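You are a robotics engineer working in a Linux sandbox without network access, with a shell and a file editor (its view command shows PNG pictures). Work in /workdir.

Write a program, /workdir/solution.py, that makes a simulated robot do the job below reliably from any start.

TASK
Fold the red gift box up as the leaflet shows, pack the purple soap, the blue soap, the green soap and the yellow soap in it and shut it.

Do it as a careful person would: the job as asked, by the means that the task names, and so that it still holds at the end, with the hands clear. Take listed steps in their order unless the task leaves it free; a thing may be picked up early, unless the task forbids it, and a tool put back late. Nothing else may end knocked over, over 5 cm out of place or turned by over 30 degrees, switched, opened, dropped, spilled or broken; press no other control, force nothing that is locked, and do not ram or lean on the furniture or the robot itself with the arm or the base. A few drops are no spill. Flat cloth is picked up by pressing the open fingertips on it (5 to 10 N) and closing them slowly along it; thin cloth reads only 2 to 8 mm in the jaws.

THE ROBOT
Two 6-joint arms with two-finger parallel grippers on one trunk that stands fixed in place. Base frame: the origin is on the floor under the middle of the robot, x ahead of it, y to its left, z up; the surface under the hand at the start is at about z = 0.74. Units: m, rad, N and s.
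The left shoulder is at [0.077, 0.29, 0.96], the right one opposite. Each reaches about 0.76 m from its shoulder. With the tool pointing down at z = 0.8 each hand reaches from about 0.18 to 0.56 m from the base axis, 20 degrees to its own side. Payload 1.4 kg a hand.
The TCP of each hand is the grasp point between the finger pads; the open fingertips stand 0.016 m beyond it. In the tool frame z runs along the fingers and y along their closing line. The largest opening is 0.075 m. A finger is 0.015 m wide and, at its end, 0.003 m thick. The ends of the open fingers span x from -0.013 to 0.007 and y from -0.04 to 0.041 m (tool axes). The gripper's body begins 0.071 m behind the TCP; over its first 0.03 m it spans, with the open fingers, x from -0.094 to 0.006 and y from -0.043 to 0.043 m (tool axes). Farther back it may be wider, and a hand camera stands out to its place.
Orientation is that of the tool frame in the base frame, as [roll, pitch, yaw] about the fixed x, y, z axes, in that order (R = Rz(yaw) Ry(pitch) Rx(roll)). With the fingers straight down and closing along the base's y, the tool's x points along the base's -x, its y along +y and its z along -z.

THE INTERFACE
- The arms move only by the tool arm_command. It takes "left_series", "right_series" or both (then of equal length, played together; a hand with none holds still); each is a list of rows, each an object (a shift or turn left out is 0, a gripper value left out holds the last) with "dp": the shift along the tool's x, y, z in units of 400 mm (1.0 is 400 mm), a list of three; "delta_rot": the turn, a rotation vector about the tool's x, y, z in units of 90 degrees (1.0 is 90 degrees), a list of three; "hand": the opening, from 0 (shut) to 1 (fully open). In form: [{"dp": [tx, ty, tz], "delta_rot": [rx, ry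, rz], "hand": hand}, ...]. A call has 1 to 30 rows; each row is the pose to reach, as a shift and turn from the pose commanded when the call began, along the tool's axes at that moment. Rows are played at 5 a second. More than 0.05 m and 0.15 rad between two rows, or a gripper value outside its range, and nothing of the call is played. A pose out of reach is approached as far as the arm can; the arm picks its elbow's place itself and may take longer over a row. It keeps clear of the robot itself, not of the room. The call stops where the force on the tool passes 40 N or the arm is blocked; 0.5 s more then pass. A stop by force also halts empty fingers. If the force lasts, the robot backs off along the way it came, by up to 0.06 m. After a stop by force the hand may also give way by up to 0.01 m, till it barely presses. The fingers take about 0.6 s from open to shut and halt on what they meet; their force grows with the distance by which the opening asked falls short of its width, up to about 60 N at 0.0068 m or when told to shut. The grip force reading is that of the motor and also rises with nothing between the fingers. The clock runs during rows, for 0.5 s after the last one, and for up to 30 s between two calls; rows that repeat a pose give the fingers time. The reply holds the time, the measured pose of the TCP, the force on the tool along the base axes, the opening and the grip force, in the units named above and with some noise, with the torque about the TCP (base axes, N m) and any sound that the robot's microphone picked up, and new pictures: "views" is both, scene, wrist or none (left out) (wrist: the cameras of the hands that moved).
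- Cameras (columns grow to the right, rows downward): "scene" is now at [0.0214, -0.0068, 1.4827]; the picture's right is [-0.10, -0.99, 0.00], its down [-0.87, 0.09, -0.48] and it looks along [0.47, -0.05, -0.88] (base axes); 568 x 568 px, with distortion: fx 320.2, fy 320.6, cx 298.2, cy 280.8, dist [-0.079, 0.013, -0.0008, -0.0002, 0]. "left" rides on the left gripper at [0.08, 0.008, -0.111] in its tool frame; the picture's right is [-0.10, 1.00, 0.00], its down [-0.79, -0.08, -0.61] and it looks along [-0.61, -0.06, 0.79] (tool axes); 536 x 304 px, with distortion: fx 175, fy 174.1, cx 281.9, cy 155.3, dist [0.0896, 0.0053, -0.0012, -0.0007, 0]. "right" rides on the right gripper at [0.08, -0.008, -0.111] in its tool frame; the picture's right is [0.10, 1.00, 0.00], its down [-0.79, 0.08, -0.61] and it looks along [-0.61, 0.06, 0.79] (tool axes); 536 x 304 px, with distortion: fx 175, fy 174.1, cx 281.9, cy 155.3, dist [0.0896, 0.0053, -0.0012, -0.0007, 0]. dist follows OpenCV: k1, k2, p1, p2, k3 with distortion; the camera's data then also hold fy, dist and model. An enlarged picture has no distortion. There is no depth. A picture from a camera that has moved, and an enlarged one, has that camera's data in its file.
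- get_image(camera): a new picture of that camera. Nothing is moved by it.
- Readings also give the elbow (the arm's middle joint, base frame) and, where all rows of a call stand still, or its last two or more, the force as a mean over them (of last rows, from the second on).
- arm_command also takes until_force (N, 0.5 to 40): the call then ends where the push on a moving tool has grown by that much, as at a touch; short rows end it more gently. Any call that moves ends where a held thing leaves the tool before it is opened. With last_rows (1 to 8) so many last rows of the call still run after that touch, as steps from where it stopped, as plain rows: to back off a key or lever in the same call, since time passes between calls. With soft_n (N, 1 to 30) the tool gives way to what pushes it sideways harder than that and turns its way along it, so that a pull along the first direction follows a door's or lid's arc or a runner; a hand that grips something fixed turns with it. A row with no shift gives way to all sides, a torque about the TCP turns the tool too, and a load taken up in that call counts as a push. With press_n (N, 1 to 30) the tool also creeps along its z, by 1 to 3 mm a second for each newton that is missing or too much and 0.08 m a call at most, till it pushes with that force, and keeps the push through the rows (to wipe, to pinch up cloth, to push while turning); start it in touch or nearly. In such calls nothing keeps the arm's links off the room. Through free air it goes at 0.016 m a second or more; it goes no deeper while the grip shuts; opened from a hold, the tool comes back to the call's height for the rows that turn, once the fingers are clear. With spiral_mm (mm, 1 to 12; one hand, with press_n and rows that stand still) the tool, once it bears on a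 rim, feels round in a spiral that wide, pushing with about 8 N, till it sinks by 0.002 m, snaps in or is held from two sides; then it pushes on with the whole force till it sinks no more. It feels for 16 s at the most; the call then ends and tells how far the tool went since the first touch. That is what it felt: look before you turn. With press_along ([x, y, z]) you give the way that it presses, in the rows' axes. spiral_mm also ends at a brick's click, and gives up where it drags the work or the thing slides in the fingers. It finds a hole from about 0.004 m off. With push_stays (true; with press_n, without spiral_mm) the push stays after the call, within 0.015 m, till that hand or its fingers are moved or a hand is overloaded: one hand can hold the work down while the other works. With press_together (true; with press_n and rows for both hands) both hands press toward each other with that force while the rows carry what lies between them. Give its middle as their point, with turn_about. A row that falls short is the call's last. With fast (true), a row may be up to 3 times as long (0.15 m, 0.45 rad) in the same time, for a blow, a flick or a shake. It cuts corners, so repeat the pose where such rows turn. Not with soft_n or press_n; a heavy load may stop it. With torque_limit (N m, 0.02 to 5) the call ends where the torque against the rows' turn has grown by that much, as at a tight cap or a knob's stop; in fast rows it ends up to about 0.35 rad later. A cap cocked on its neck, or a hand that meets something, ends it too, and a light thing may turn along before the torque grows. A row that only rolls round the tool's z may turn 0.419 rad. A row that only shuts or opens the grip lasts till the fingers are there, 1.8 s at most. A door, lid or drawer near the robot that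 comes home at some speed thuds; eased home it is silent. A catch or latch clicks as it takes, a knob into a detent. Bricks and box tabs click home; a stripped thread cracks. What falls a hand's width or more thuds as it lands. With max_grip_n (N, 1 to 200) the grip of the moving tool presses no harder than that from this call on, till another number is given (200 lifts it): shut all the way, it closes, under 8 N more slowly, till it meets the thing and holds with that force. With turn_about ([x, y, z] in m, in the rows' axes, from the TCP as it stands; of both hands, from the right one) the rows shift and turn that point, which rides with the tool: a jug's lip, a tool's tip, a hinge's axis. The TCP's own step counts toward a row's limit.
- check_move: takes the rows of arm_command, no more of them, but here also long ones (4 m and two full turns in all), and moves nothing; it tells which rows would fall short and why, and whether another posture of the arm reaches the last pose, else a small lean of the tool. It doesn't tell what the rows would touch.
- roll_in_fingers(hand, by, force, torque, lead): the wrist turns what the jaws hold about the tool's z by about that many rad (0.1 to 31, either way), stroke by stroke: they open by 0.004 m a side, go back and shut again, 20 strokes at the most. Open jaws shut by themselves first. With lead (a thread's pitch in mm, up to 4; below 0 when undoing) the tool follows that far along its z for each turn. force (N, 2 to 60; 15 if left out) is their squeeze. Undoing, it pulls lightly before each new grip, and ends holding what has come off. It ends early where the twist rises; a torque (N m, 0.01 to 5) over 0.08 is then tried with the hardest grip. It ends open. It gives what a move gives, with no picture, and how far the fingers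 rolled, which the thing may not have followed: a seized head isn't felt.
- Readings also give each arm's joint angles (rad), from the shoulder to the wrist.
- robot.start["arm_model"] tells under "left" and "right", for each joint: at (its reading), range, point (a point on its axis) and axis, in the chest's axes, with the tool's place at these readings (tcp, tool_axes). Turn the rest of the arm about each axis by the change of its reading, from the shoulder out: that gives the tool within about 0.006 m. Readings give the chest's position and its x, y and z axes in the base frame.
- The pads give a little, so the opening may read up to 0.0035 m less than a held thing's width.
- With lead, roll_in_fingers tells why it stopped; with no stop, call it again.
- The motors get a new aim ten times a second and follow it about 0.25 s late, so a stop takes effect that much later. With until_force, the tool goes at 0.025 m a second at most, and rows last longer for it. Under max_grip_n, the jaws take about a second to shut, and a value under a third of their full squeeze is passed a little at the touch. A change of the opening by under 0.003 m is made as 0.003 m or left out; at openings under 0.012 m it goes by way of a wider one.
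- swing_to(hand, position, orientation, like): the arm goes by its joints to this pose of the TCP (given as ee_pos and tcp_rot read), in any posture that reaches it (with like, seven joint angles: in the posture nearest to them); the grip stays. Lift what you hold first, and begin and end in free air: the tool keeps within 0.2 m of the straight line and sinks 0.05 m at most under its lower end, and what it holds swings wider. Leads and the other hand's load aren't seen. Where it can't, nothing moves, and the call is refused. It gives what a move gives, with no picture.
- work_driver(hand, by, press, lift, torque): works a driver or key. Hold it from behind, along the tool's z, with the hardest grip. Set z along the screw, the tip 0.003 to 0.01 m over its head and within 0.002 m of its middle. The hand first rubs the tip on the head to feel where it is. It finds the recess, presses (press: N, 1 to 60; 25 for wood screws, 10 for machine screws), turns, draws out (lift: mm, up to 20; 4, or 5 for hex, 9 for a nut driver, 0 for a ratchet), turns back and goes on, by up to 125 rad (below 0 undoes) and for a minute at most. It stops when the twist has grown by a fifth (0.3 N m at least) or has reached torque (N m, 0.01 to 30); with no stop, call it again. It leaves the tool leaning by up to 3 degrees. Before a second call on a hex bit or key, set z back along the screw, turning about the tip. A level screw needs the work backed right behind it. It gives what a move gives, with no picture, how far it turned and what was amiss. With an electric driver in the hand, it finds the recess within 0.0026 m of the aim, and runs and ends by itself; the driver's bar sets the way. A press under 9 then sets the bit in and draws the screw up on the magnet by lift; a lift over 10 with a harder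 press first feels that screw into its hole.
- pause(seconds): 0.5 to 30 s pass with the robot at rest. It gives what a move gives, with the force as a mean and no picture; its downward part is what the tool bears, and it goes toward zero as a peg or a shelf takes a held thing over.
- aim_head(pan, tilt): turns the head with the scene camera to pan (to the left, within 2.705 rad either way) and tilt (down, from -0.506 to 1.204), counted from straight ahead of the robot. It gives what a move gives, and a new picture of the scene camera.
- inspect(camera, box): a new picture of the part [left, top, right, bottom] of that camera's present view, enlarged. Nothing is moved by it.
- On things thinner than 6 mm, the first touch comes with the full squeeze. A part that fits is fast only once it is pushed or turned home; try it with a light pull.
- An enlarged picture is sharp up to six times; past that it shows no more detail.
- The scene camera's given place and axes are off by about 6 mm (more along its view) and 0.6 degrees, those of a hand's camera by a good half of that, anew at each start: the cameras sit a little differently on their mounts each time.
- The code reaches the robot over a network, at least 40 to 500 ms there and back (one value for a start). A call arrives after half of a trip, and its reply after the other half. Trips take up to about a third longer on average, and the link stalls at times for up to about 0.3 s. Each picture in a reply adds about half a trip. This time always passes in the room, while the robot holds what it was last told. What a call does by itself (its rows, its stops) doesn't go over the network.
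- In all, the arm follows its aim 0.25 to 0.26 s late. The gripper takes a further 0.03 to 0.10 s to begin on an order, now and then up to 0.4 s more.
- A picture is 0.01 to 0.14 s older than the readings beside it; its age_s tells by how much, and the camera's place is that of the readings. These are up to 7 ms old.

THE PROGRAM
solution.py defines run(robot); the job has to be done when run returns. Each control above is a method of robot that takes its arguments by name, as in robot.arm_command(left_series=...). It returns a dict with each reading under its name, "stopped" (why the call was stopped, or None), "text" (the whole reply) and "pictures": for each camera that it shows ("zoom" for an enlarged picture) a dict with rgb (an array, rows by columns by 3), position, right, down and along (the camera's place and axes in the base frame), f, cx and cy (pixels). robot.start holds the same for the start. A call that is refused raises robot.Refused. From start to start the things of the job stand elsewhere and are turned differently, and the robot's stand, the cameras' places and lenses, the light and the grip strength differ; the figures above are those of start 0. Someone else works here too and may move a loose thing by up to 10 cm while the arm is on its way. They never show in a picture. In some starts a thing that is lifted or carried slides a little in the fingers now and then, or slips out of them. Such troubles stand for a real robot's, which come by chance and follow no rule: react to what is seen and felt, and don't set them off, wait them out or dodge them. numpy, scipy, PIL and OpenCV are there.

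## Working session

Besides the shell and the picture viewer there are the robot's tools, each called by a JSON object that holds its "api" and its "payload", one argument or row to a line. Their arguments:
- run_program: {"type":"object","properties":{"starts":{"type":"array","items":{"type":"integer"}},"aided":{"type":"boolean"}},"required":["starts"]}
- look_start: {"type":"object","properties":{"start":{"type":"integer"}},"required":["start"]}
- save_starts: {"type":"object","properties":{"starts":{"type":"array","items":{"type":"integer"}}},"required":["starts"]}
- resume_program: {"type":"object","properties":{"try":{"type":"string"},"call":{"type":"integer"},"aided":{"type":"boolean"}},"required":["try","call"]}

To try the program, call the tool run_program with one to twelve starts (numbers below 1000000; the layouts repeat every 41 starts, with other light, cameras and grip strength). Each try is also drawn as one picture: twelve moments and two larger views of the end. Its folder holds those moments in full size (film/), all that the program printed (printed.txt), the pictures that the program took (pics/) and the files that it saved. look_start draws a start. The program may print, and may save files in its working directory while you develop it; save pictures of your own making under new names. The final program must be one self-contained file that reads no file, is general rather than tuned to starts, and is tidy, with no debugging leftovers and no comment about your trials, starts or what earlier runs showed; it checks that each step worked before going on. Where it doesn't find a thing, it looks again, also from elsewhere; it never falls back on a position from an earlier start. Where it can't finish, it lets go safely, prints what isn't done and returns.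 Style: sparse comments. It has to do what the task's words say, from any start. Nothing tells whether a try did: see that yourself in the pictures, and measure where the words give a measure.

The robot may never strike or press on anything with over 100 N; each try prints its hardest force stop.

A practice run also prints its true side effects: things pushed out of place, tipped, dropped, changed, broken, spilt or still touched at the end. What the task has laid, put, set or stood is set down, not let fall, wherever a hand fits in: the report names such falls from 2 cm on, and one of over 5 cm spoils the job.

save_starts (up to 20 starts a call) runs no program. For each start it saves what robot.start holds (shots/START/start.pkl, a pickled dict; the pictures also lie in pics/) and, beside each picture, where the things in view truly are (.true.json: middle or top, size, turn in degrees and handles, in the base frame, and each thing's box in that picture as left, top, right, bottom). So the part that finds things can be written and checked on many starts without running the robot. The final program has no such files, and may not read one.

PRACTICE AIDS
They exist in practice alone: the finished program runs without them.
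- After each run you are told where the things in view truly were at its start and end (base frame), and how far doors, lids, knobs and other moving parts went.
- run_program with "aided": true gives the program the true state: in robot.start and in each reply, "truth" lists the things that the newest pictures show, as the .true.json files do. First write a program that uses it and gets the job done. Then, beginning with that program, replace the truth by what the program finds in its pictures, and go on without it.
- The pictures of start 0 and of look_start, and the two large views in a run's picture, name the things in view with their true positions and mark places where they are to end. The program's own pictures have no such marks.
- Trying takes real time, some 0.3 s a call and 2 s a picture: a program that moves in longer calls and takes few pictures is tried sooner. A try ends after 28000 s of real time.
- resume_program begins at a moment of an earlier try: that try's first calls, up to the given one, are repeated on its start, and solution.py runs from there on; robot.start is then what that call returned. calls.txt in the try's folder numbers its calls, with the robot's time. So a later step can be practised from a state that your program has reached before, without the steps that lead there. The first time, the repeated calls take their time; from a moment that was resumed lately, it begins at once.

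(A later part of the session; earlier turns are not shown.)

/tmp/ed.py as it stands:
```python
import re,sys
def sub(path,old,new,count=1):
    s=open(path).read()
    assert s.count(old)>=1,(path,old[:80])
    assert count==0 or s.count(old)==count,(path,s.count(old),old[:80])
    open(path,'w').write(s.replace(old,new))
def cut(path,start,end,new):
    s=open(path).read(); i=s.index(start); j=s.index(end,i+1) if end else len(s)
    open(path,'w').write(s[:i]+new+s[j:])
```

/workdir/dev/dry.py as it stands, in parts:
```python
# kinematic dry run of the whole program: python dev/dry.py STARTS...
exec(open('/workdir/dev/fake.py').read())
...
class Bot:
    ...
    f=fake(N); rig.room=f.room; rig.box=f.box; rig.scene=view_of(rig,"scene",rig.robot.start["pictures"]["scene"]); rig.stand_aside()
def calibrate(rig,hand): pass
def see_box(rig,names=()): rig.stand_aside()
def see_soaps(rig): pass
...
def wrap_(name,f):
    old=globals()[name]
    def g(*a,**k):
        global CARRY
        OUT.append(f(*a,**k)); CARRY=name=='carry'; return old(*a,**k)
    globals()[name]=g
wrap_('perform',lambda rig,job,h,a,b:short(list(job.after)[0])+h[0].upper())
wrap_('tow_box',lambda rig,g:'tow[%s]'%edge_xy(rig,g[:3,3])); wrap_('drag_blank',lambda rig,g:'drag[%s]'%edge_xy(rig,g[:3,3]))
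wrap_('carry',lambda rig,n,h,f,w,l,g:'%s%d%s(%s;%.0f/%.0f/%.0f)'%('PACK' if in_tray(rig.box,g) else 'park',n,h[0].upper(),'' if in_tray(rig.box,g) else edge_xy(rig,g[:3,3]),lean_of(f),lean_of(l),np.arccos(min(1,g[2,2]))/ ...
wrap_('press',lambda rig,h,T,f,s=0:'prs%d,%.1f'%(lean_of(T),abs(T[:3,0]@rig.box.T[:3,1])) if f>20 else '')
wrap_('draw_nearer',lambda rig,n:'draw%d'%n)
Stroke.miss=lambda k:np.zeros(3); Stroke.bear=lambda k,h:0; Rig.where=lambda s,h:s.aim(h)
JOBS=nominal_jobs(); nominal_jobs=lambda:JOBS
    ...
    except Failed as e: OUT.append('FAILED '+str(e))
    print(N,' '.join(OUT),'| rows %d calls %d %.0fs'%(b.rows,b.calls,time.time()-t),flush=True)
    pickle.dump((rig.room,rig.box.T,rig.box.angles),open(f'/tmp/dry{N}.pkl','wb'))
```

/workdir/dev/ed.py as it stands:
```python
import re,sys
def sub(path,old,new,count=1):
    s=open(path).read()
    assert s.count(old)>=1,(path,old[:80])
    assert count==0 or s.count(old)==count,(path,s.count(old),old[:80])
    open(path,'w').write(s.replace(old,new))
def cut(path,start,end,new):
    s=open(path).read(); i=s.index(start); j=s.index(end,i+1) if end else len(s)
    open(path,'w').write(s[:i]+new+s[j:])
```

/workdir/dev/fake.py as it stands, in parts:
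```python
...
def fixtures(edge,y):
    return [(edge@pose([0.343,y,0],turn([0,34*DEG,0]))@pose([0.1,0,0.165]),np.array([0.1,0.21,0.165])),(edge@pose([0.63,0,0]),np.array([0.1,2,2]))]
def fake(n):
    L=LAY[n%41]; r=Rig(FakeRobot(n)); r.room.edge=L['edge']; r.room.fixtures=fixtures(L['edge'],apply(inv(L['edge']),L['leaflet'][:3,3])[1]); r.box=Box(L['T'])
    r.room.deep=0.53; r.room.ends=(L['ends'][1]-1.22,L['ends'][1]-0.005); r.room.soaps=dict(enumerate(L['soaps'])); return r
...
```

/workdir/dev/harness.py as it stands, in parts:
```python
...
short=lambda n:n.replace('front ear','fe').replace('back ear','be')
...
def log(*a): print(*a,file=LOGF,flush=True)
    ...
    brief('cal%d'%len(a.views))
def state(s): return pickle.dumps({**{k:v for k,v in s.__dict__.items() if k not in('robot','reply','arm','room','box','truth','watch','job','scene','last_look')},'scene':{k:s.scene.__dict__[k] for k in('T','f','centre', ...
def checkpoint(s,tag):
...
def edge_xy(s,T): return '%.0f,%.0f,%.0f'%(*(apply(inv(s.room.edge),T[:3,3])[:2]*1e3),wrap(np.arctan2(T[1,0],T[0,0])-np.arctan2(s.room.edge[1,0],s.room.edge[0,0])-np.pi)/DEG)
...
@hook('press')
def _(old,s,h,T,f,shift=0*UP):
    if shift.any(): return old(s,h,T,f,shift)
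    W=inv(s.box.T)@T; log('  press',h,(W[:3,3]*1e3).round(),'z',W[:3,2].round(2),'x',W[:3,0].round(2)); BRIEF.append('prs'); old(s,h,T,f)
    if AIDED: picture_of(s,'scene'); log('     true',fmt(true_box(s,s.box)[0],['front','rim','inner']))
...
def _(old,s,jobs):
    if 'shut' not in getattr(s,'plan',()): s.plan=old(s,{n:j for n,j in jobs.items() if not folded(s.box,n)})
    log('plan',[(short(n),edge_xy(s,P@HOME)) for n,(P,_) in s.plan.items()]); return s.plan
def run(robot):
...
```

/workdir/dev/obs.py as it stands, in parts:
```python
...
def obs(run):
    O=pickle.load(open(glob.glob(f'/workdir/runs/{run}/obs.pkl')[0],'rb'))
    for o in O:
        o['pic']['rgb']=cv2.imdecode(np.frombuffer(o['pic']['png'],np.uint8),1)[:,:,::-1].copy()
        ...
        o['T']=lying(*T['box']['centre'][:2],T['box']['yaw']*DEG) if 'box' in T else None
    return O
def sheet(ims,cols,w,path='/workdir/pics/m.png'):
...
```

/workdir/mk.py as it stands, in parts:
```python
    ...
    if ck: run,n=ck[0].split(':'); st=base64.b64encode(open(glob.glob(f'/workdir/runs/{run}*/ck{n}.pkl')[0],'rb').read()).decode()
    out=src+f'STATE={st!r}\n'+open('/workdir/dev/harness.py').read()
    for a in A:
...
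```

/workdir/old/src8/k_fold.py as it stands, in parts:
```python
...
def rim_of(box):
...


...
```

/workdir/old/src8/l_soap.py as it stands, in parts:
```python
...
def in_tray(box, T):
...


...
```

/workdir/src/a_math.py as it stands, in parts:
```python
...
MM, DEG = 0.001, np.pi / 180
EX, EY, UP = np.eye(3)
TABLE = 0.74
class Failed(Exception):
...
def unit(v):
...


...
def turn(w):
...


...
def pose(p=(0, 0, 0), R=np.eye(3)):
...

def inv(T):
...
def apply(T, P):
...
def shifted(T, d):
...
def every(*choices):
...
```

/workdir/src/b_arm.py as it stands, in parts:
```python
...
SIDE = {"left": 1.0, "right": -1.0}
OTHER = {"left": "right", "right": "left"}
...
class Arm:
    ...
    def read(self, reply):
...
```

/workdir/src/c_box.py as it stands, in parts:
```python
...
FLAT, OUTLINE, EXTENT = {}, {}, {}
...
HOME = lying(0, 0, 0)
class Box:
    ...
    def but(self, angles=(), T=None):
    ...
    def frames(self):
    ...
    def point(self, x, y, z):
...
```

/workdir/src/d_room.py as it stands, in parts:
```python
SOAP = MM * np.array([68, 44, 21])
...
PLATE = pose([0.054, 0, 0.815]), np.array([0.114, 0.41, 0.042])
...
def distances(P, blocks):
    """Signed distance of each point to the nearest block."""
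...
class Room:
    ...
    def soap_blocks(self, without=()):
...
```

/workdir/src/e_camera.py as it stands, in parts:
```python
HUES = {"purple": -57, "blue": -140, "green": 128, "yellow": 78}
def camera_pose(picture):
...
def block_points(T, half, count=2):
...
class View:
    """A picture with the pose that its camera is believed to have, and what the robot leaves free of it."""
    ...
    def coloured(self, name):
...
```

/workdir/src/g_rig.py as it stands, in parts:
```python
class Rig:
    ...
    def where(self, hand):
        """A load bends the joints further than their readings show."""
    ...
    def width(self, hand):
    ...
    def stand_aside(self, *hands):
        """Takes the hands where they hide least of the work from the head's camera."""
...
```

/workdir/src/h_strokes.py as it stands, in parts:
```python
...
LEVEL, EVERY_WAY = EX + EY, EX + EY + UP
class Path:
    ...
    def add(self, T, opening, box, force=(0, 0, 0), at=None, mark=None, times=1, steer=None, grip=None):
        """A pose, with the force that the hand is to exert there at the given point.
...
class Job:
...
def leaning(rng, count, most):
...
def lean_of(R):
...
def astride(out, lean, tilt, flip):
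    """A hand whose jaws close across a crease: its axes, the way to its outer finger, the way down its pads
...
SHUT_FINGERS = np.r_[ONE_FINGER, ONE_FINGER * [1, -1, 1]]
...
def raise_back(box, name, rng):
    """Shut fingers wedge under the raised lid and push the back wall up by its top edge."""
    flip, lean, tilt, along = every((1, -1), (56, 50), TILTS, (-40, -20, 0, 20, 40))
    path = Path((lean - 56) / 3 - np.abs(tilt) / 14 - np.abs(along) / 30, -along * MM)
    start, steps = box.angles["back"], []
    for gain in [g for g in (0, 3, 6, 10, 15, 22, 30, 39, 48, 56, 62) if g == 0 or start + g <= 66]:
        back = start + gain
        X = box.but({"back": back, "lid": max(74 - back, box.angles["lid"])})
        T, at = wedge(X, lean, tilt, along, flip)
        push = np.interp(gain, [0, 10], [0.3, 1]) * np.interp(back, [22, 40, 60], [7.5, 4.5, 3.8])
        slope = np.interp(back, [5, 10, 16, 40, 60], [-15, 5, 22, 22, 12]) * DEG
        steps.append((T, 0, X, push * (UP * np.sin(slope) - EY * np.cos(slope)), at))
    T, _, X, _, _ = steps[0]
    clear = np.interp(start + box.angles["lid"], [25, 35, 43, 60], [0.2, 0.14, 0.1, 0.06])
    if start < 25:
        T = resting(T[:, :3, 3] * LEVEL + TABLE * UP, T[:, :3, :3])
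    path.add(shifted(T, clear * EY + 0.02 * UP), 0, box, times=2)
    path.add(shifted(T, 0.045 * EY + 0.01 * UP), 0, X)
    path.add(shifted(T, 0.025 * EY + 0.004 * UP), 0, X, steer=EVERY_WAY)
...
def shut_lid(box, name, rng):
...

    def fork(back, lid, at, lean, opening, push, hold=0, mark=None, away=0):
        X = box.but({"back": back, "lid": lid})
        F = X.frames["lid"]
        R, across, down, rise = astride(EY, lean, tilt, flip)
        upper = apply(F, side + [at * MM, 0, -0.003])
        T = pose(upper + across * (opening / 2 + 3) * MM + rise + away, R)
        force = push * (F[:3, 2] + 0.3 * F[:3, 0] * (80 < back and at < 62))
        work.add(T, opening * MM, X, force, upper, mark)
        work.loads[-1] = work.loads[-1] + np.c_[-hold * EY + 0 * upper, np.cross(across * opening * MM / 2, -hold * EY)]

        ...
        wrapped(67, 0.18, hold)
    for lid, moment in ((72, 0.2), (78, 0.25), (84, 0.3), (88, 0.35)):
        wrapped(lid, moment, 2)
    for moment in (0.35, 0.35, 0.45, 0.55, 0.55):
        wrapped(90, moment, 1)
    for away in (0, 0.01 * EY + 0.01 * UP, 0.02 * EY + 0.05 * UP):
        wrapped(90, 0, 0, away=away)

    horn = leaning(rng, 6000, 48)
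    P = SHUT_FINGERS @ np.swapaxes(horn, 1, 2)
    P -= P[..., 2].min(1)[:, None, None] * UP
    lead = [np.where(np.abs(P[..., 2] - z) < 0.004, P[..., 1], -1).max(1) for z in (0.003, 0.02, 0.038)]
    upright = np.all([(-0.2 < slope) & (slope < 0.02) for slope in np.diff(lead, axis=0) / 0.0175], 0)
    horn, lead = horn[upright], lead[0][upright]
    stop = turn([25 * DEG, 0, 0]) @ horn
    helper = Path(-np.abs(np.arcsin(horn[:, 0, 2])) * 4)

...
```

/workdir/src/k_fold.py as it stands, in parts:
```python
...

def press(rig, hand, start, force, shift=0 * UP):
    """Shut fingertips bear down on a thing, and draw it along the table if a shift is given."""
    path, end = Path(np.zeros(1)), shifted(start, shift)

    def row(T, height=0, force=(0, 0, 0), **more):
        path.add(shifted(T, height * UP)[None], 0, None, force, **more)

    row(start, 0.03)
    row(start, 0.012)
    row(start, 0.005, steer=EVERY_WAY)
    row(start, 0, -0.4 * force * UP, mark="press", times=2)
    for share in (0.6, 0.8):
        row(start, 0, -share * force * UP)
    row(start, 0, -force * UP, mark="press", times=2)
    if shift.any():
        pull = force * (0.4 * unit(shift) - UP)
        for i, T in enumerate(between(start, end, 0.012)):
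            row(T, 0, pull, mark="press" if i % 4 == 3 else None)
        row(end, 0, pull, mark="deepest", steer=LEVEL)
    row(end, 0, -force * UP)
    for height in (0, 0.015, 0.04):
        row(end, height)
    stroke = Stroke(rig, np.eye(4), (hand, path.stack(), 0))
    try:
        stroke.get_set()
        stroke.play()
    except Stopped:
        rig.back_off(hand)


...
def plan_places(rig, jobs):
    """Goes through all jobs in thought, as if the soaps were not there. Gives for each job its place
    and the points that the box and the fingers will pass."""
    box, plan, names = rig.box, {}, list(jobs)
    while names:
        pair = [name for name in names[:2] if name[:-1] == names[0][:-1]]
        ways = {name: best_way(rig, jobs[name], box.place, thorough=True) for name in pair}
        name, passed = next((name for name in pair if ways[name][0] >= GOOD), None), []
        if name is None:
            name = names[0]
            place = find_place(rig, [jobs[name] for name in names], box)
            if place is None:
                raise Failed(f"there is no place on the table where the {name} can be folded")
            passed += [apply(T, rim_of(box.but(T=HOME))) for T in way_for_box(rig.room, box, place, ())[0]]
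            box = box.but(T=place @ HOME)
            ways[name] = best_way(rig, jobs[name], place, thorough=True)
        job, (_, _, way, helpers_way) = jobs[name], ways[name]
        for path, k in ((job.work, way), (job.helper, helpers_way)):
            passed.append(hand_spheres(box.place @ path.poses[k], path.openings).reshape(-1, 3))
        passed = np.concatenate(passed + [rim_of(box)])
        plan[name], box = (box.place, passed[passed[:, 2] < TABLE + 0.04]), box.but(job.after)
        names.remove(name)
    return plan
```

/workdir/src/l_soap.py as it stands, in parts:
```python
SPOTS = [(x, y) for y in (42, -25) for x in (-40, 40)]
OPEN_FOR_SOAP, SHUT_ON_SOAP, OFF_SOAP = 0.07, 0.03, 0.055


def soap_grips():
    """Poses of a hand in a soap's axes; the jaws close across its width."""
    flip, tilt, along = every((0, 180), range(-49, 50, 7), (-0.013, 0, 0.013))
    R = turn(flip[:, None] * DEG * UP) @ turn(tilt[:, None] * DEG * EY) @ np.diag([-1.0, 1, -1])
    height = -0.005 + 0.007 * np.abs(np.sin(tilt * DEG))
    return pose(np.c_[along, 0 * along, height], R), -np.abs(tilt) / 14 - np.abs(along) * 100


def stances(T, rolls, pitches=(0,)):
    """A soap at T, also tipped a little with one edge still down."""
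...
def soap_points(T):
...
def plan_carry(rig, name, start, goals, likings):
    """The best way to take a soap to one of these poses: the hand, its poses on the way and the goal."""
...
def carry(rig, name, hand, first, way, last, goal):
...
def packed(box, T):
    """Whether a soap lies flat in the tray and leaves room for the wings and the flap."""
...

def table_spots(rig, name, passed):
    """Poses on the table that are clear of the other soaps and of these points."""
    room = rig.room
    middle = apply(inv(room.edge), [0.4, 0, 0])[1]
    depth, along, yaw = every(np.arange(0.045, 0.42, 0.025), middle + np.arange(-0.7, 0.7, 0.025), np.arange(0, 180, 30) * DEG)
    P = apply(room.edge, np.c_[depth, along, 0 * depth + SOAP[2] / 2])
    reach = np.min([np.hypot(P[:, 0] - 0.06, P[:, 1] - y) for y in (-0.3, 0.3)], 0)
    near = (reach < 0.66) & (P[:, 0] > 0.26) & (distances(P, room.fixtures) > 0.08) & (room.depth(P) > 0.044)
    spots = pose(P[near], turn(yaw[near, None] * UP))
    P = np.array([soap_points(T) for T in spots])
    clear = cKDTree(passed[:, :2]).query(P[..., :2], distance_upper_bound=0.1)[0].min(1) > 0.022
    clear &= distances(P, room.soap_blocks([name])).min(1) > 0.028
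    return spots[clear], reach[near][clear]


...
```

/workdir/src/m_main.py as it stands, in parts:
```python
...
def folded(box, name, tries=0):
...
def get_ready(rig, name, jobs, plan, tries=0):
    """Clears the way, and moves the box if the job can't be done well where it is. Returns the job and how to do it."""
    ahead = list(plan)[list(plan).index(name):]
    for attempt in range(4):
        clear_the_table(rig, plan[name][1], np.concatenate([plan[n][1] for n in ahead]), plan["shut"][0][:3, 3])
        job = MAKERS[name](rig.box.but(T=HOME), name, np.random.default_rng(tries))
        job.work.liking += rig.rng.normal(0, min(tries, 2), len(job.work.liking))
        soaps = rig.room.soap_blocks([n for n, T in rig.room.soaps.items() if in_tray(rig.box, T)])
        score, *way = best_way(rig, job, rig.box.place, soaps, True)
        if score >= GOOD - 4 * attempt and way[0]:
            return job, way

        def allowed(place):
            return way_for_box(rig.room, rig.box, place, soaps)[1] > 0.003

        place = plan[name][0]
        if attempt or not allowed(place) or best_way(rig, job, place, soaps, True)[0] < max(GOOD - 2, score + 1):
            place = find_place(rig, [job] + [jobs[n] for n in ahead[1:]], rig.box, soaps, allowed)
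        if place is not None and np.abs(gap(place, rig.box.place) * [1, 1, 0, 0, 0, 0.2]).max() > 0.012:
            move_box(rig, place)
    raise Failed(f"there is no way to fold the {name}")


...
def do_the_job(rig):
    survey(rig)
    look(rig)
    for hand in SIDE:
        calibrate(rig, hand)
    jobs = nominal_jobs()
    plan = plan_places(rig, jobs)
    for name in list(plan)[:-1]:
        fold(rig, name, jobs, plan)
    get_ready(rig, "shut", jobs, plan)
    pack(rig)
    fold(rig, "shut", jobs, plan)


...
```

```bash
cd /workdir; export OMP_NUM_THREADS=1 OPENBLAS_NUM_THREADS=1; python - <<'E'
import sys; sys.path.insert(0,'dev')
from ed import *
sub('src/h_strokes.py','''np.interp(back, [22, 40, 60], [7.5, 4.5, 3.8])
        slope = np.interp(back, [5, 10, 16, 40, 60], [-15, 5, 22, 22, 12]) * DEG''','''np.interp(back, [25, 40, 60], [8, 5, 4])
        slope = np.interp(back, [5, 10, 16, 35, 60], [-15, 12, 38, 36, 15]) * DEG''')
cut('src/h_strokes.py','    def fork(back, lid','    horn = leaning(','''    def fork(back, lid, at, lean, opening, push, slope, mark=None, away=0):
        """The upper fingertip so far up the lid, pushing forward at this slope."""
        X = box.but({"back": back, "lid": lid})
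        R, across, down, rise = astride(EY, lean, tilt, flip)
        upper = apply(X.frames["lid"], side + [at * MM, 0, -0.002])
        T = pose(upper + across * (opening / 2 + 3) * MM + rise + away, R)
        work.add(T, opening * MM, X, push * (UP * np.sin(slope * DEG) - EY * np.cos(slope * DEG)), upper, mark)

    def wrapped(lid, moment, forward, **more):
        below, tips = 0.024, 0.075
        at = np.sqrt(tips ** 2 - (below * np.cos((90 - lid) * DEG)) ** 2) - below * np.sin((90 - lid) * DEG) - 0.003
        lean = np.arcsin((below + 0.003 + at * np.sin((90 - lid) * DEG)) / tips) / DEG
        down = (moment / at - forward * np.cos(lid * DEG)) / np.sin(lid * DEG)
        fork(90, lid, at / MM, lean, 72, np.hypot(down, forward), -np.arctan2(down, forward) / DEG, **more)

    for away in (0.075 * EY + 0.02 * UP, 0.04 * EY + 0.01 * UP, 0.012 * EY):
        fork(back, lid, 3, first, 0, 0, 0, away=away)
    work.steered[3] = EVERY_WAY
    for share, at in ((0, 3), (0.2, 3), (0.4, 3), (0.6, 3), (0.78, 4), (0.92, 7)):
        now = back + (90 - back) * share
        fork(now, lid + (48 - lid) * share, at, first + (48 - first) * share, 0, 1 + 3.2 * share ** 0.5, 35 - 0.68 * now)
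    for lid, at, opening in ((49, 14, 8), (50, 22, 20), (52, 30, 32), (54, 38, 44), (56, 46, 56), (58, 53, 66)):
        fork(90, lid, at, 48, opening, np.interp(at, [14, 40], [4, 3]), -28)
        work.openings[-1] = max(0, opening - 10) * MM
    wrapped(61, 0.16, 2.2)
    wrapped(66, 0.18, 2, mark="ajar")
    backing = len(work.poses)
    for forward in (1, 1, 1, 1, 1, 1, 1.2, 1.4):
        wrapped(67, 0.18, forward)
    for lid, moment in ((72, 0.22), (78, 0.28), (84, 0.32), (88, 0.35)):
        wrapped(lid, moment, 1.5)
    for moment in (0.35, 0.35, 0.45, 0.55, 0.55):
        wrapped(90, moment, 1)
    for away in (0, 0.01 * EY + 0.01 * UP, 0.02 * EY + 0.05 * UP):
        wrapped(90, 0, 0, away=away)

''')
E
cat > /tmp/a.py <<'E'
exec(open('/workdir/dev/obs.py').read())
O=[o for o in obs('081_start1') if o['tag']=='hover']; ims=[]
for o in (O[1],O[-1]):
    v=View(o['pic'],camera_pose(o['pic']),o['white']['left'],o['balls']); g=o['pic']['rgb'].astype(float); g=255*np.clip(g/np.percentile(g,97),0,1)**0.8
    ims+=[g,np.dstack([v.free*90+v.coloured(o['names'])*160]*3)]
sheet(ims,2,480)
E
python /tmp/a.py
```

```text
(no output)
```

View /workdir/pics/m.png

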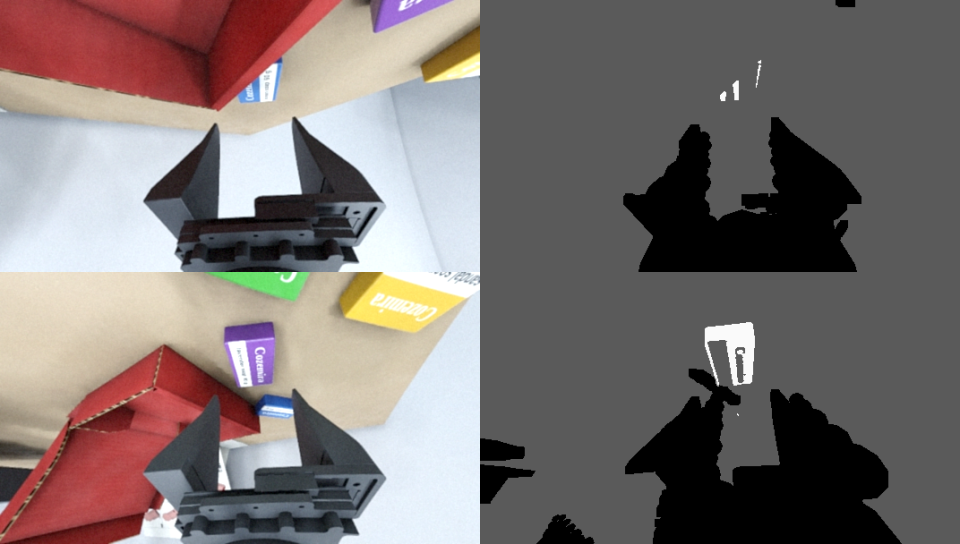

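```bash
cd /workdir; export OMP_NUM_THREADS=1 OPENBLAS_NUM_THREADS=1; for d in runs/0[78]*/; do [ -f $d/log.txt ] && awk -v d=$(basename $d) '/^  carry/{c++; incarry=1} /^  ! /{if(incarry){print d, substr($0,1,150)}} /^## [pP][kK]/{incarry=0; if (match($0,/\([0-9]+\)/) && substr($0,RSTART+1,RLENGTH-2)+0>12) bad=bad" "$2} END{if(c) print d,"carries",c,substr(bad,1,60)}' $d/log.txt; done | head -40
cat > /tmp/a.py <<'E'
exec(open('/workdir/dev/obs.py').read())
O=[o for o in obs('080_start1') if o['tag']=='soaps' and o['camera']=='scene']; ims=[]
for o in (O[8],O[-1]):
    v=View(o['pic'],camera_pose(o['pic']),o['white']['scene'],o['balls']); g=o['pic']['rgb'].astype(float); g=255*np.clip(g/np.percentile(g,97),0,1)**0.8
    ims+=[g,np.dstack([v.coloured(n)*250 for n in('yellow','green','blue')])+v.coloured('purple')[...,None]*[150,0,200]]
sheet(ims,4,330)
E
python /tmp/a.py
```

```text
070_start0   ! 65 heard: thud
070_start0   ! 74 heard: thud
070_start0 carries 4  pkL(136) pkL(15)
070_start1 carries 3 
070_start14   ! 63 heard: thud
070_start14 carries 3 
070_start16 carries 3 
070_start26 carries 4 
070_start3 carries 2 
070_start4 carries 3 
070_start9 carries 4  pkL(213)
073_start0 carries 4 
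073_start16 carries 3 
073_start3 carries 2 
073_start4 carries 4  pkL(70)
073_start9 carries 4 
074_start0 carries 3 
074_start1 carries 2 
074_start14 carries 4 
074_start21   ! 53 stopped in row 12 (left hand): the held thing left the tool; the commanded pose is now the measured one
074_start21 carries 6  pkL(136) pkL(311)
074_start3 carries 1 
075_start0 carries 2 
075_start1 carries 2 
075_start21 carries 3  pkL(13)
075_start4 carries 2 
075_start9 carries 2 
076_start1 carries 1 
077_start1 carries 1 
080_start1 carries 23  PKL(193) PKL(111) PKL(114) PKL(118) PKL(120) PKL(118) PKL(1
081_start1 carries 31  PKL(211) PKL(211) PKL(212) PKL(211) PKL(211) PKL(211) PKL(2
```

View /workdir/pics/m.png

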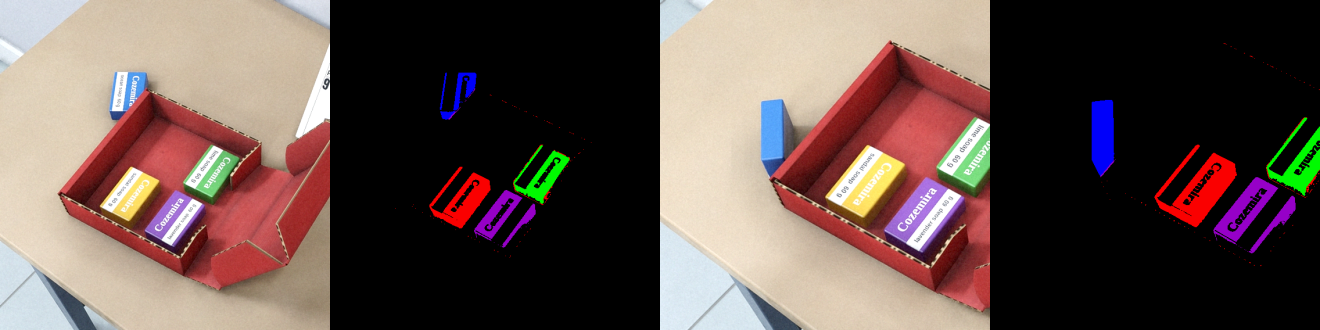

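```bash
cd /workdir; export OMP_NUM_THREADS=1 OPENBLAS_NUM_THREADS=1; cat > dev/top.py <<'E'
def top(r,title,extra=(),S=400,hands=()):
    im=np.full((int(S*1.15),int(S*0.85),3),255,np.uint8); px=lambda P:np.int32(np.c_[(np.asarray(P)[...,0].ravel()-0.02)*S,(0.62-np.asarray(P)[...,1].ravel())*S])
    R=r.room; cv2.fillPoly(im,[px(apply(R.edge,[[0,R.ends[0],0],[0,R.ends[1],0],[R.deep,R.ends[1],0],[R.deep,R.ends[0],0]]))],(200,225,240))
    def hull(P,c,t=-1): H=cv2.convexHull(px(P)); cv2.fillPoly(im,[H],c) if t<0 else cv2.polylines(im,[H],True,c,t)
    hull(block_points(*R.fixtures[0]),(170,170,170)); hull(block_points(*PLATE),(60,60,60),1)
    for n,F in r.box.frames.items(): hull(apply(F,OUTLINE[n]),(120,120,255)); hull(apply(F,OUTLINE[n]),(0,0,160),1)
    for B in extra:
        for n in('base','lid'): hull(apply(B.frames[n],OUTLINE[n]),(0,120,0),1)
    for k,T in R.soaps.items(): hull(block_points(T,SOAP/2),(255,120,0)); cv2.putText(im,str(k)[0],tuple(px(T[:3,3])[0]+[-4,4]),0,0.35,(255,255,255),1)
    for y in(-0.3,0.3):
        for d in(0.5,0.68,0.75): cv2.circle(im,tuple(px([0.06,y,0])[0]),int(d*S),(150,150,150),1)
    cv2.putText(im,title,(3,14),0,0.5,(0,0,0),1); return im
def tops(ims,cols):
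    ims=ims+[0*ims[0]]*(-len(ims)%cols); cv2.imwrite('/workdir/pics/m.png',np.vstack([np.hstack(ims[i:i+cols]) for i in range(0,len(ims),cols)]))
E
cat > /tmp/a.py <<'E'
exec(open('/workdir/dev/fake.py').read()); exec(open('/workdir/dev/top.py').read())
tops([top(fake(n),str(n),S=330) for n in(3,15,16,20,25,31,33,34,36,29)],5)
E
python /tmp/a.py
```

```text
(no output)
```

View /workdir/pics/m.png

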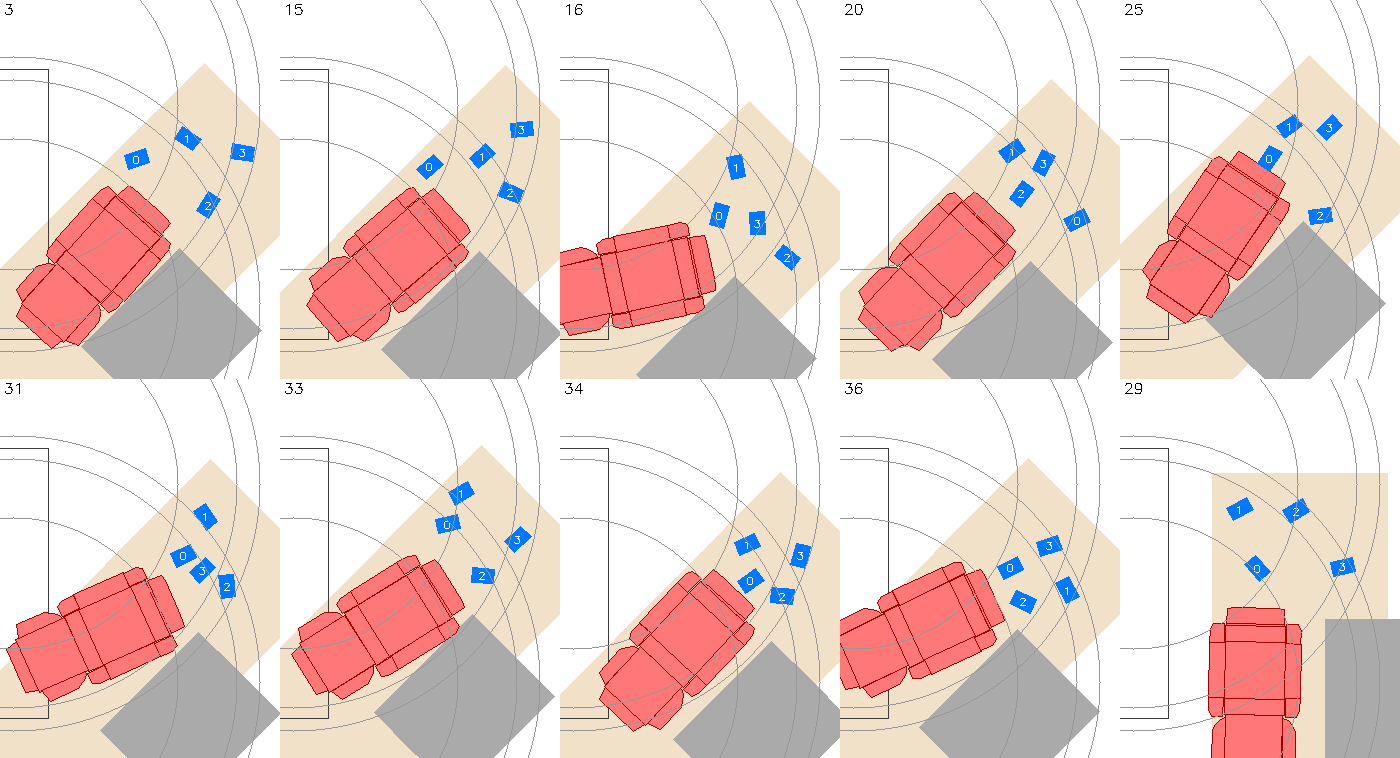

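```bash
cd /workdir; export OMP_NUM_THREADS=1 OPENBLAS_NUM_THREADS=1; cp src/l_soap.py old/l_soap_v1.py; python - <<'E'
import sys; sys.path.insert(0,'dev')
from ed import *
f='src/l_soap.py'
sub(f,'''SPOTS = [(x, y) for y in (42, -25) for x in (-40, 40)]
OPEN_FOR_SOAP, SHUT_ON_SOAP, OFF_SOAP = 0.07, 0.03, 0.055
''','''SPOTS = [(x, y) for y in (39, -26) for x in (-40, 40)]
OPEN_FOR_SOAP, SHUT_ON_SOAP, OFF_SOAP = 0.07, 0.03, 0.053
''')
sub(f,'''def soap_grips():
    """Poses of a hand in a soap's axes; the jaws close across its width."""
    flip, tilt, along = every((0, 180), range(-49, 50, 7), (-0.013, 0, 0.013))
''','''def soap_grips(alongs=(-0.02, -0.011, 0, 0.011, 0.02)):
    """Poses of a hand in a soap's axes; the jaws close across its width."""
    flip, tilt, along = every((0, 180), range(-49, 50, 7), alongs)
''')
s=open(f).read(); s=s[:s.index('def table_spots(')]
s+='''def packing_hand(box):
    """The hand on the side away from the lid."""
    return min(SIDE, key=lambda hand: SIDE[hand] * box.T[1, 1])


def table_spots(rig, name, passed, hand):
    """Poses on the table near a hand that are clear of the other soaps and of these points."""
    room, shoulder = rig.room, np.array([0.06, 0.3 * SIDE[hand], TABLE])
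    middle = apply(inv(room.edge), shoulder)[1]
    depth, along, yaw = every(np.arange(0.042, 0.42, 0.02), middle + np.arange(-0.6, 0.6, 0.02), (0, 25, -25, 90))
    P = apply(room.edge, np.c_[depth, along, 0 * depth + SOAP[2] / 2])
    x, y, _ = (P - shoulder).T
    near = (np.hypot(x, y) < np.where(yaw < 90, 0.675, 0.5)) & (P[:, 0] > 0.26) & (distances(P, room.fixtures) > 0.08)
    spots = pose(P, turn((np.arctan2(y, x) + yaw * DEG)[:, None] * UP))[near & (room.depth(P) > 0.04)]
    P = np.array([soap_points(T) for T in spots])
    clear = cKDTree(passed[:, :2]).query(P[..., :2], distance_upper_bound=0.1)[0].min(1) > 0.02
    return spots[clear & (distances(P, room.soap_blocks([name])).min(1) > 0.027)]


def ease(rig, hand, spots, box, grips=None):
    """How well a hand could take a soap from each of these poses, were the other soaps gone."""
    grips, liking = grips or soap_grips((-0.011, 0.011))
    merit = rig.merit(hand, spots[:, None] @ grips, OPEN_FOR_SOAP, box, True, HUES, True)
    return np.where(merit > 0, np.minimum(merit, 8) + liking + 5, 0).max(1)


def set_down_at(rig, name, spots, liking):
    best = np.argsort(-liking - rig.rng.uniform(0, 1, len(liking)))[:100]
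    goals = np.concatenate([spots[best], spots[best] @ pose(R=turn(np.pi * UP))])
    plan = plan_carry(rig, name, rig.room.soaps[name], goals, np.tile(liking[best], 2)) if len(best) else None
    if plan:
        carry(rig, name, *plan)
    return bool(plan)


def hooks(T, way, rng):
    """Poses in which the shut fingers lie over the soap's edge, so that they can draw it this way."""
    back = -way @ T[:3, :3]
    axis = np.argmax(np.abs(back[:2]) / SOAP[:2] ** 0.5)
    edge = np.clip(back * SOAP[axis] / 2 / abs(back[axis]), 0.009 - SOAP / 2, SOAP / 2 - 0.009)
    edge[axis] = np.sign(back[axis]) * SOAP[axis] / 2
    out = np.sign(back[axis]) * np.eye(3)[axis]
    R = leaning(rng, 6000, 68)
    R = R[(lean_of(R) > 40) & (R[:, :, 2] @ out > 0.4)]
    P = SHUT_FINGERS @ np.swapaxes(R, 1, 2)
    rows = np.arange(len(R))
    lowest = P[rows, np.argmin(P[..., 2], 1)]
    behind = (lowest @ out)[:, None] - P @ out - 0.009
    k = np.argmin(np.where(behind > 0, P[..., 2], 1), 1)
    good = (behind[rows, k] < 0.004) & (P[rows, k, 2] - lowest[:, 2] > 0.0028)
    return T @ pose(edge + UP * SOAP[2] / 2 - P[rows, k], R)[good]


def draw_nearer(rig, name):
    """Draws a soap that no hand can take hold of toward one of them."""
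    T, room = rig.room.soaps[name], rig.room
    blocks = rig.box.blocks() + room.soap_blocks([name]) + room.fixtures
    options = []
    for hand, angle in itertools.product(SIDE, range(-45, 46, 15)):
        shoulder = unit([0.06 - T[0, 3], 0.3 * SIDE[hand] - T[1, 3], 0])
        way = turn(angle * DEG * UP) @ shoulder
        lengths = np.arange(0.01, 0.085, 0.01)
        P = soap_points(T) + UP * 0.003 + lengths[:, None, None] * way
        free = (distances(P, blocks).min(1) > np.minimum(lengths / 2, 0.012)) & (room.depth(P).min(1) > 0.015)
        shift = 0.01 * np.cumprod(free).sum() * way
        if shift @ shoulder > 0.018:
            poses = hooks(T, way, rig.rng)
            merit = np.minimum(*(rig.merit(hand, shifted(poses, d), 0, without=[name]) for d in (0 * shift, shift)))
            value = np.where(merit > 0, np.minimum(merit, 6) - lean_of(poses) / 5, -99)
            gain = shift @ shoulder * 100 + 3 * (hand == packing_hand(rig.box))
            options += [(value[k] + gain, hand, poses[k], shift) for k in np.argsort(-value)[:1] if value[k] > -90]
    if not options:
        return False
    _, hand, start, shift = max(options, key=lambda option: option[0])
    press(rig, hand, start, 3, shift, 1.1)
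    rig.stand_aside(hand)
    room.soaps[name] = shifted(T, shift)
    see_soaps(rig)
    return True


def park(rig, name, passed, box):
    """Takes a soap to a spot clear of these points, from which it can be fetched when the box stands so."""
    spots = table_spots(rig, name, passed, packing_hand(box))
    value = ease(rig, packing_hand(box), spots, box)
    return set_down_at(rig, name, spots[value > 4], value[value > 4])


def fetch(rig, name, passed):
    """Brings a soap that is hard to reach better within reach of the packing hand."""
    hand = packing_hand(rig.box)
    now = ease(rig, hand, rig.room.soaps[name][None], rig.box)[0]
    if now > 9.5:
        return False
    spots = table_spots(rig, name, passed, hand)
    value = ease(rig, hand, spots, rig.box)
    return set_down_at(rig, name, spots[value > now + 2], value[value > now + 2]) or (now < 7 and draw_nearer(rig, name))


def clear_the_table(rig, now, later, box):
    """Moves the soaps out of the way of what comes now, and if it can be, of all that comes later too."""
    def in_the_way(points):
        tree = cKDTree(points[:, :2])
        return [name for name in names if tree.query(soap_points(rig.room.soaps[name])[:, :2])[0].min() < 0.011]

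    for _ in range(14):
        names = [name for name, T in rig.room.soaps.items() if not (folded(rig.box, "back") and in_tray(rig.box, T))]
        names.sort(key=lambda name: rig.room.soaps[name][0, 3])
        far = [name for name in names if ease(rig, packing_hand(box), rig.room.soaps[name][None], box)[0] < 3]
        astray = [name for name in names if name in far + in_the_way(later)]
        if not (any(park(rig, name, later, box) for name in astray) or any(fetch(rig, name, now) for name in astray)
                or any(park(rig, name, now, rig.box) for name in in_the_way(now))):
            return


def free_spots(rig, name):
    """Poses in the tray that are clear of the other soaps, with how much they are liked."""
    box, goals, likings = rig.box, [np.zeros((0, 4, 4))], [[]]
    for (x, y), flip in itertools.product(SPOTS, (0, np.pi)):
        T = pose(box.point(x, y, 3) + UP * SOAP[2] / 2, box.T[:3, :3] @ turn(flip * UP))
        if distances(soap_points(T) + 0.005 * UP, rig.room.soap_blocks([name])).min() > 0.002:
            poses, liking = stances(T, (0, -12, 12), (0, -9, 9, -18, 18))
            goals.append(poses)
            likings.append(liking)
    return np.concatenate(goals), np.concatenate(likings)


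def pack_one(rig, name):
    goals, likings = free_spots(rig, name)
    plan = len(goals) and plan_carry(rig, name, rig.room.soaps[name], goals, likings)
    if plan:
        carry(rig, name, *plan)
    return bool(plan)


def footprint(box):
    rim = rim_of(box)
    return np.r_[rim[rim[:, 2] < TABLE + 0.06], apply(box.T, every(*[np.arange(-0.1, 0.11, 0.02)] * 2, (0,)).T)]


def hand_on(rig, name):
    """Takes a soap to a spot where it can be gripped as it must be held in the tray."""
    goals, (grips, liking) = free_spots(rig, name)[0], soap_grips((-0.011, 0, 0.011))
    for hand in (packing_hand(rig.box), OTHER[packing_hand(rig.box)]):
        ends = rig.merit(hand, goals[:, None] @ grips, OFF_SOAP, without=[name], touching=True).max(0, initial=0)
        if ends.max() > 0.5:
            spots = table_spots(rig, name, footprint(rig.box), hand)
            spots = spots[np.linalg.norm(spots[:, :2, 3] - rig.room.soaps[name][:2, 3], axis=1) > 0.02]
            value = ease(rig, hand, spots, rig.box, (grips[ends > 0.5], (liking + np.minimum(ends, 5))[ends > 0.5]))
            if set_down_at(rig, name, spots[value > 7], value[value > 7]):
                return True
    return False


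def pack(rig):
    for _ in range(24):
        see_box(rig)
        names = [name for name, T in rig.room.soaps.items() if not packed(rig.box, T)]
        if not names:
            return
        names.sort(key=lambda name: np.linalg.norm(rig.room.soaps[name][:2, 3] - rig.box.T[:2, 3]))
        if not (any(way(rig, name) for way in (pack_one, hand_on) for name in names)
                or any(fetch(rig, name, footprint(rig.box)) for name in names)):
            break
    raise Failed("the soaps are not all in the box")
'''
open(f,'w').write(s)
sub('src/k_fold.py','def press(rig, hand, start, force, shift=0 * UP):','def press(rig, hand, start, force, shift=0 * UP, friction=0.4):')
sub('src/k_fold.py','force * (0.4 * unit(shift) - UP)','force * (friction * unit(shift) - UP)')
sub('src/k_fold.py','plan[name], box = (box.place, passed[passed[:, 2] < TABLE + 0.04]), box.but(job.after)','plan[name], box = (box, passed[passed[:, 2] < TABLE + 0.04]), box.but(job.after)')
sub('src/k_fold.py','Gives for each job its place\n    and the points','Gives for each job the box before it\n    and the points')
sub('src/m_main.py','plan["shut"][0][:3, 3])','plan["shut"][0])')
sub('src/m_main.py','place = plan[name][0]\n','place = plan[name][0].place\n')
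sub('src/m_main.py','''    get_ready(rig, "shut", jobs, plan)
    pack(rig)''','''    pack(rig)''')
sub('dev/harness.py',"edge_xy(s,P@HOME)","edge_xy(s,P.T)")
sub('dev/harness.py',"if 'shut' not in getattr(s,'plan',()): s.plan=","if 1: s.plan=")
sub('dev/harness.py',"'job','scene',","'job','plan','scene',")
sub('dev/harness.py',"""def _(old,s,h,T,f,shift=0*UP):
    if shift.any(): return old(s,h,T,f,shift)""","""def _(old,s,h,T,f,shift=0*UP,mu=0.4):
    if shift.any(): log('  draw',h,(shift*1e3).round(),'lean %.0f'%lean_of(T)); return old(s,h,T,f,shift,mu)""")
sub('dev/dry.py',"lambda rig,h,T,f,s=0:'prs%d,%.1f'%(lean_of(T),abs(T[:3,0]@rig.box.T[:3,1])) if f>20 else '')","lambda rig,h,T,f,s=0,mu=0:'hook%s%.0f/%.0f'%(h[0].upper(),np.linalg.norm(s)*1e3,lean_of(T)) if mu else '')")
sub('dev/dry.py',"wrap_('draw_nearer',lambda rig,n:'draw%d'%n)\n","")
sub('dev/dry.py',"def calibrate(rig,hand): pass","def calibrate(rig,hand): pass\nHUES=range(4)")
sub('dev/dry.py',"""'%s%d%s(%s;%.0f/%.0f/%.0f)'%('PACK' if in_tray(rig.box,g) else 'park',n,h[0].upper(),'' if in_tray(rig.box,g) else edge_xy(rig,g[:3,3]),lean_of(f),lean_of(l),np.arccos(min(1,g[2,2]))/DEG))""","""'%s%d%s%s'%('PK' if in_tray(rig.box,g) else 'p',n,h[0].upper(),'' if in_tray(rig.box,g) or not V else '(%s)'%edge_xy(rig,g[:3,3])))""")
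sub('dev/dry.py',"wrap_('perform',lambda rig,job,h,a,b:short(list(job.after)[0])+h[0].upper())","import os; V=os.environ.get('V')\nwrap_('perform',lambda rig,job,h,a,b:(short(list(job.after)[0])+h[0].upper()) if V else 'shut' if 'flap' in job.after and 'lid' in job.after else job.moving[0][0])")
sub('dev/dry.py',"'tow[%s]'%edge_xy(rig,g[:3,3])","'tow[%s]'%edge_xy(rig,g[:3,3]) if V else 'T'")
sub('dev/dry.py',"print(N,' '.join(OUT),'| rows %d calls %d %.0fs'%(b.rows,b.calls,time.time()-t),flush=True)","print(N,' '.join(filter(None,OUT)),'| %d %.0fs'%(b.calls,time.time()-t),flush=True)")
E
(V=1 timeout 550 python dev/dry.py 1 3 > /tmp/d1.txt 2>&1 & V=1 timeout 550 python dev/dry.py 34 20 > /tmp/d2.txt 2>&1; wait); cat /tmp/d1.txt /tmp/d2.txt
```

```text
1 p2L(42,428) p3L(282,368) p1L(322,288) drag[145,-0] side+L side-R fe+L tow[95,-0] fe-L tow[95,180] frontL tow[120,135] frontL be+R be-R tow[170,225] wing+L wing-R flapR lidR backR PK1L PK3L PK0L PK2L backR OK | 296 57s
3 p0L(62,525) p1L(142,465) p2R(282,245) p3L(282,325) drag[145,0] side+L side-R fe+L tow[95,0] fe-L tow[95,225] frontL tow[120,135] frontL be-R tow[120,270] be+R wing+L wing-R flapR lidR backR PK2L PK3L PK1L PK0L backR OK | 304 66s
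34 p1L(62,386) p0L(42,466) p2R(62,246) hookL80/64 hookL80/40 p2L(182,366) p3R(42,246) drag[145,-90] side+L side-R fe+L tow[95,-135] fe-L p3L(42,286) tow[95,45] frontL frontL be+R be-R tow[120,180] wing+L p3L(162,-214) wing-R flapR lidR backR PK2L PK1L PK0L p3R(42,-54) p3R(42,-94) p3R(42,-54) p3R(42,-94) p3R(42,-54) p3R(42,-94) p3R(42,-54) p3R(42,-94) p3R(42,-54) p3R(42,-94) p3R(42,-54) p3R(42,-94) p3R(42,-54) p3R(42,-94) p3R(42,-54) p3R(42,-94) p3R(42,-54) p3R(42,-94) p3R(42,-54) p3R(42,-94) p3R(42,-54) FAILED the soaps are not all in the box | 451 96s
20 p1L(42,469) p2R(262,289) hookL80/40 p3L(102,409) side+L side-R fe+L tow[95,-45] fe-L tow[95,135] frontL frontL be+R be-R tow[95,225] wing+L wing-R flapR lidR backR PK2R PK3L PK1L FAILED the soaps are not all in the box | 281 41s
```

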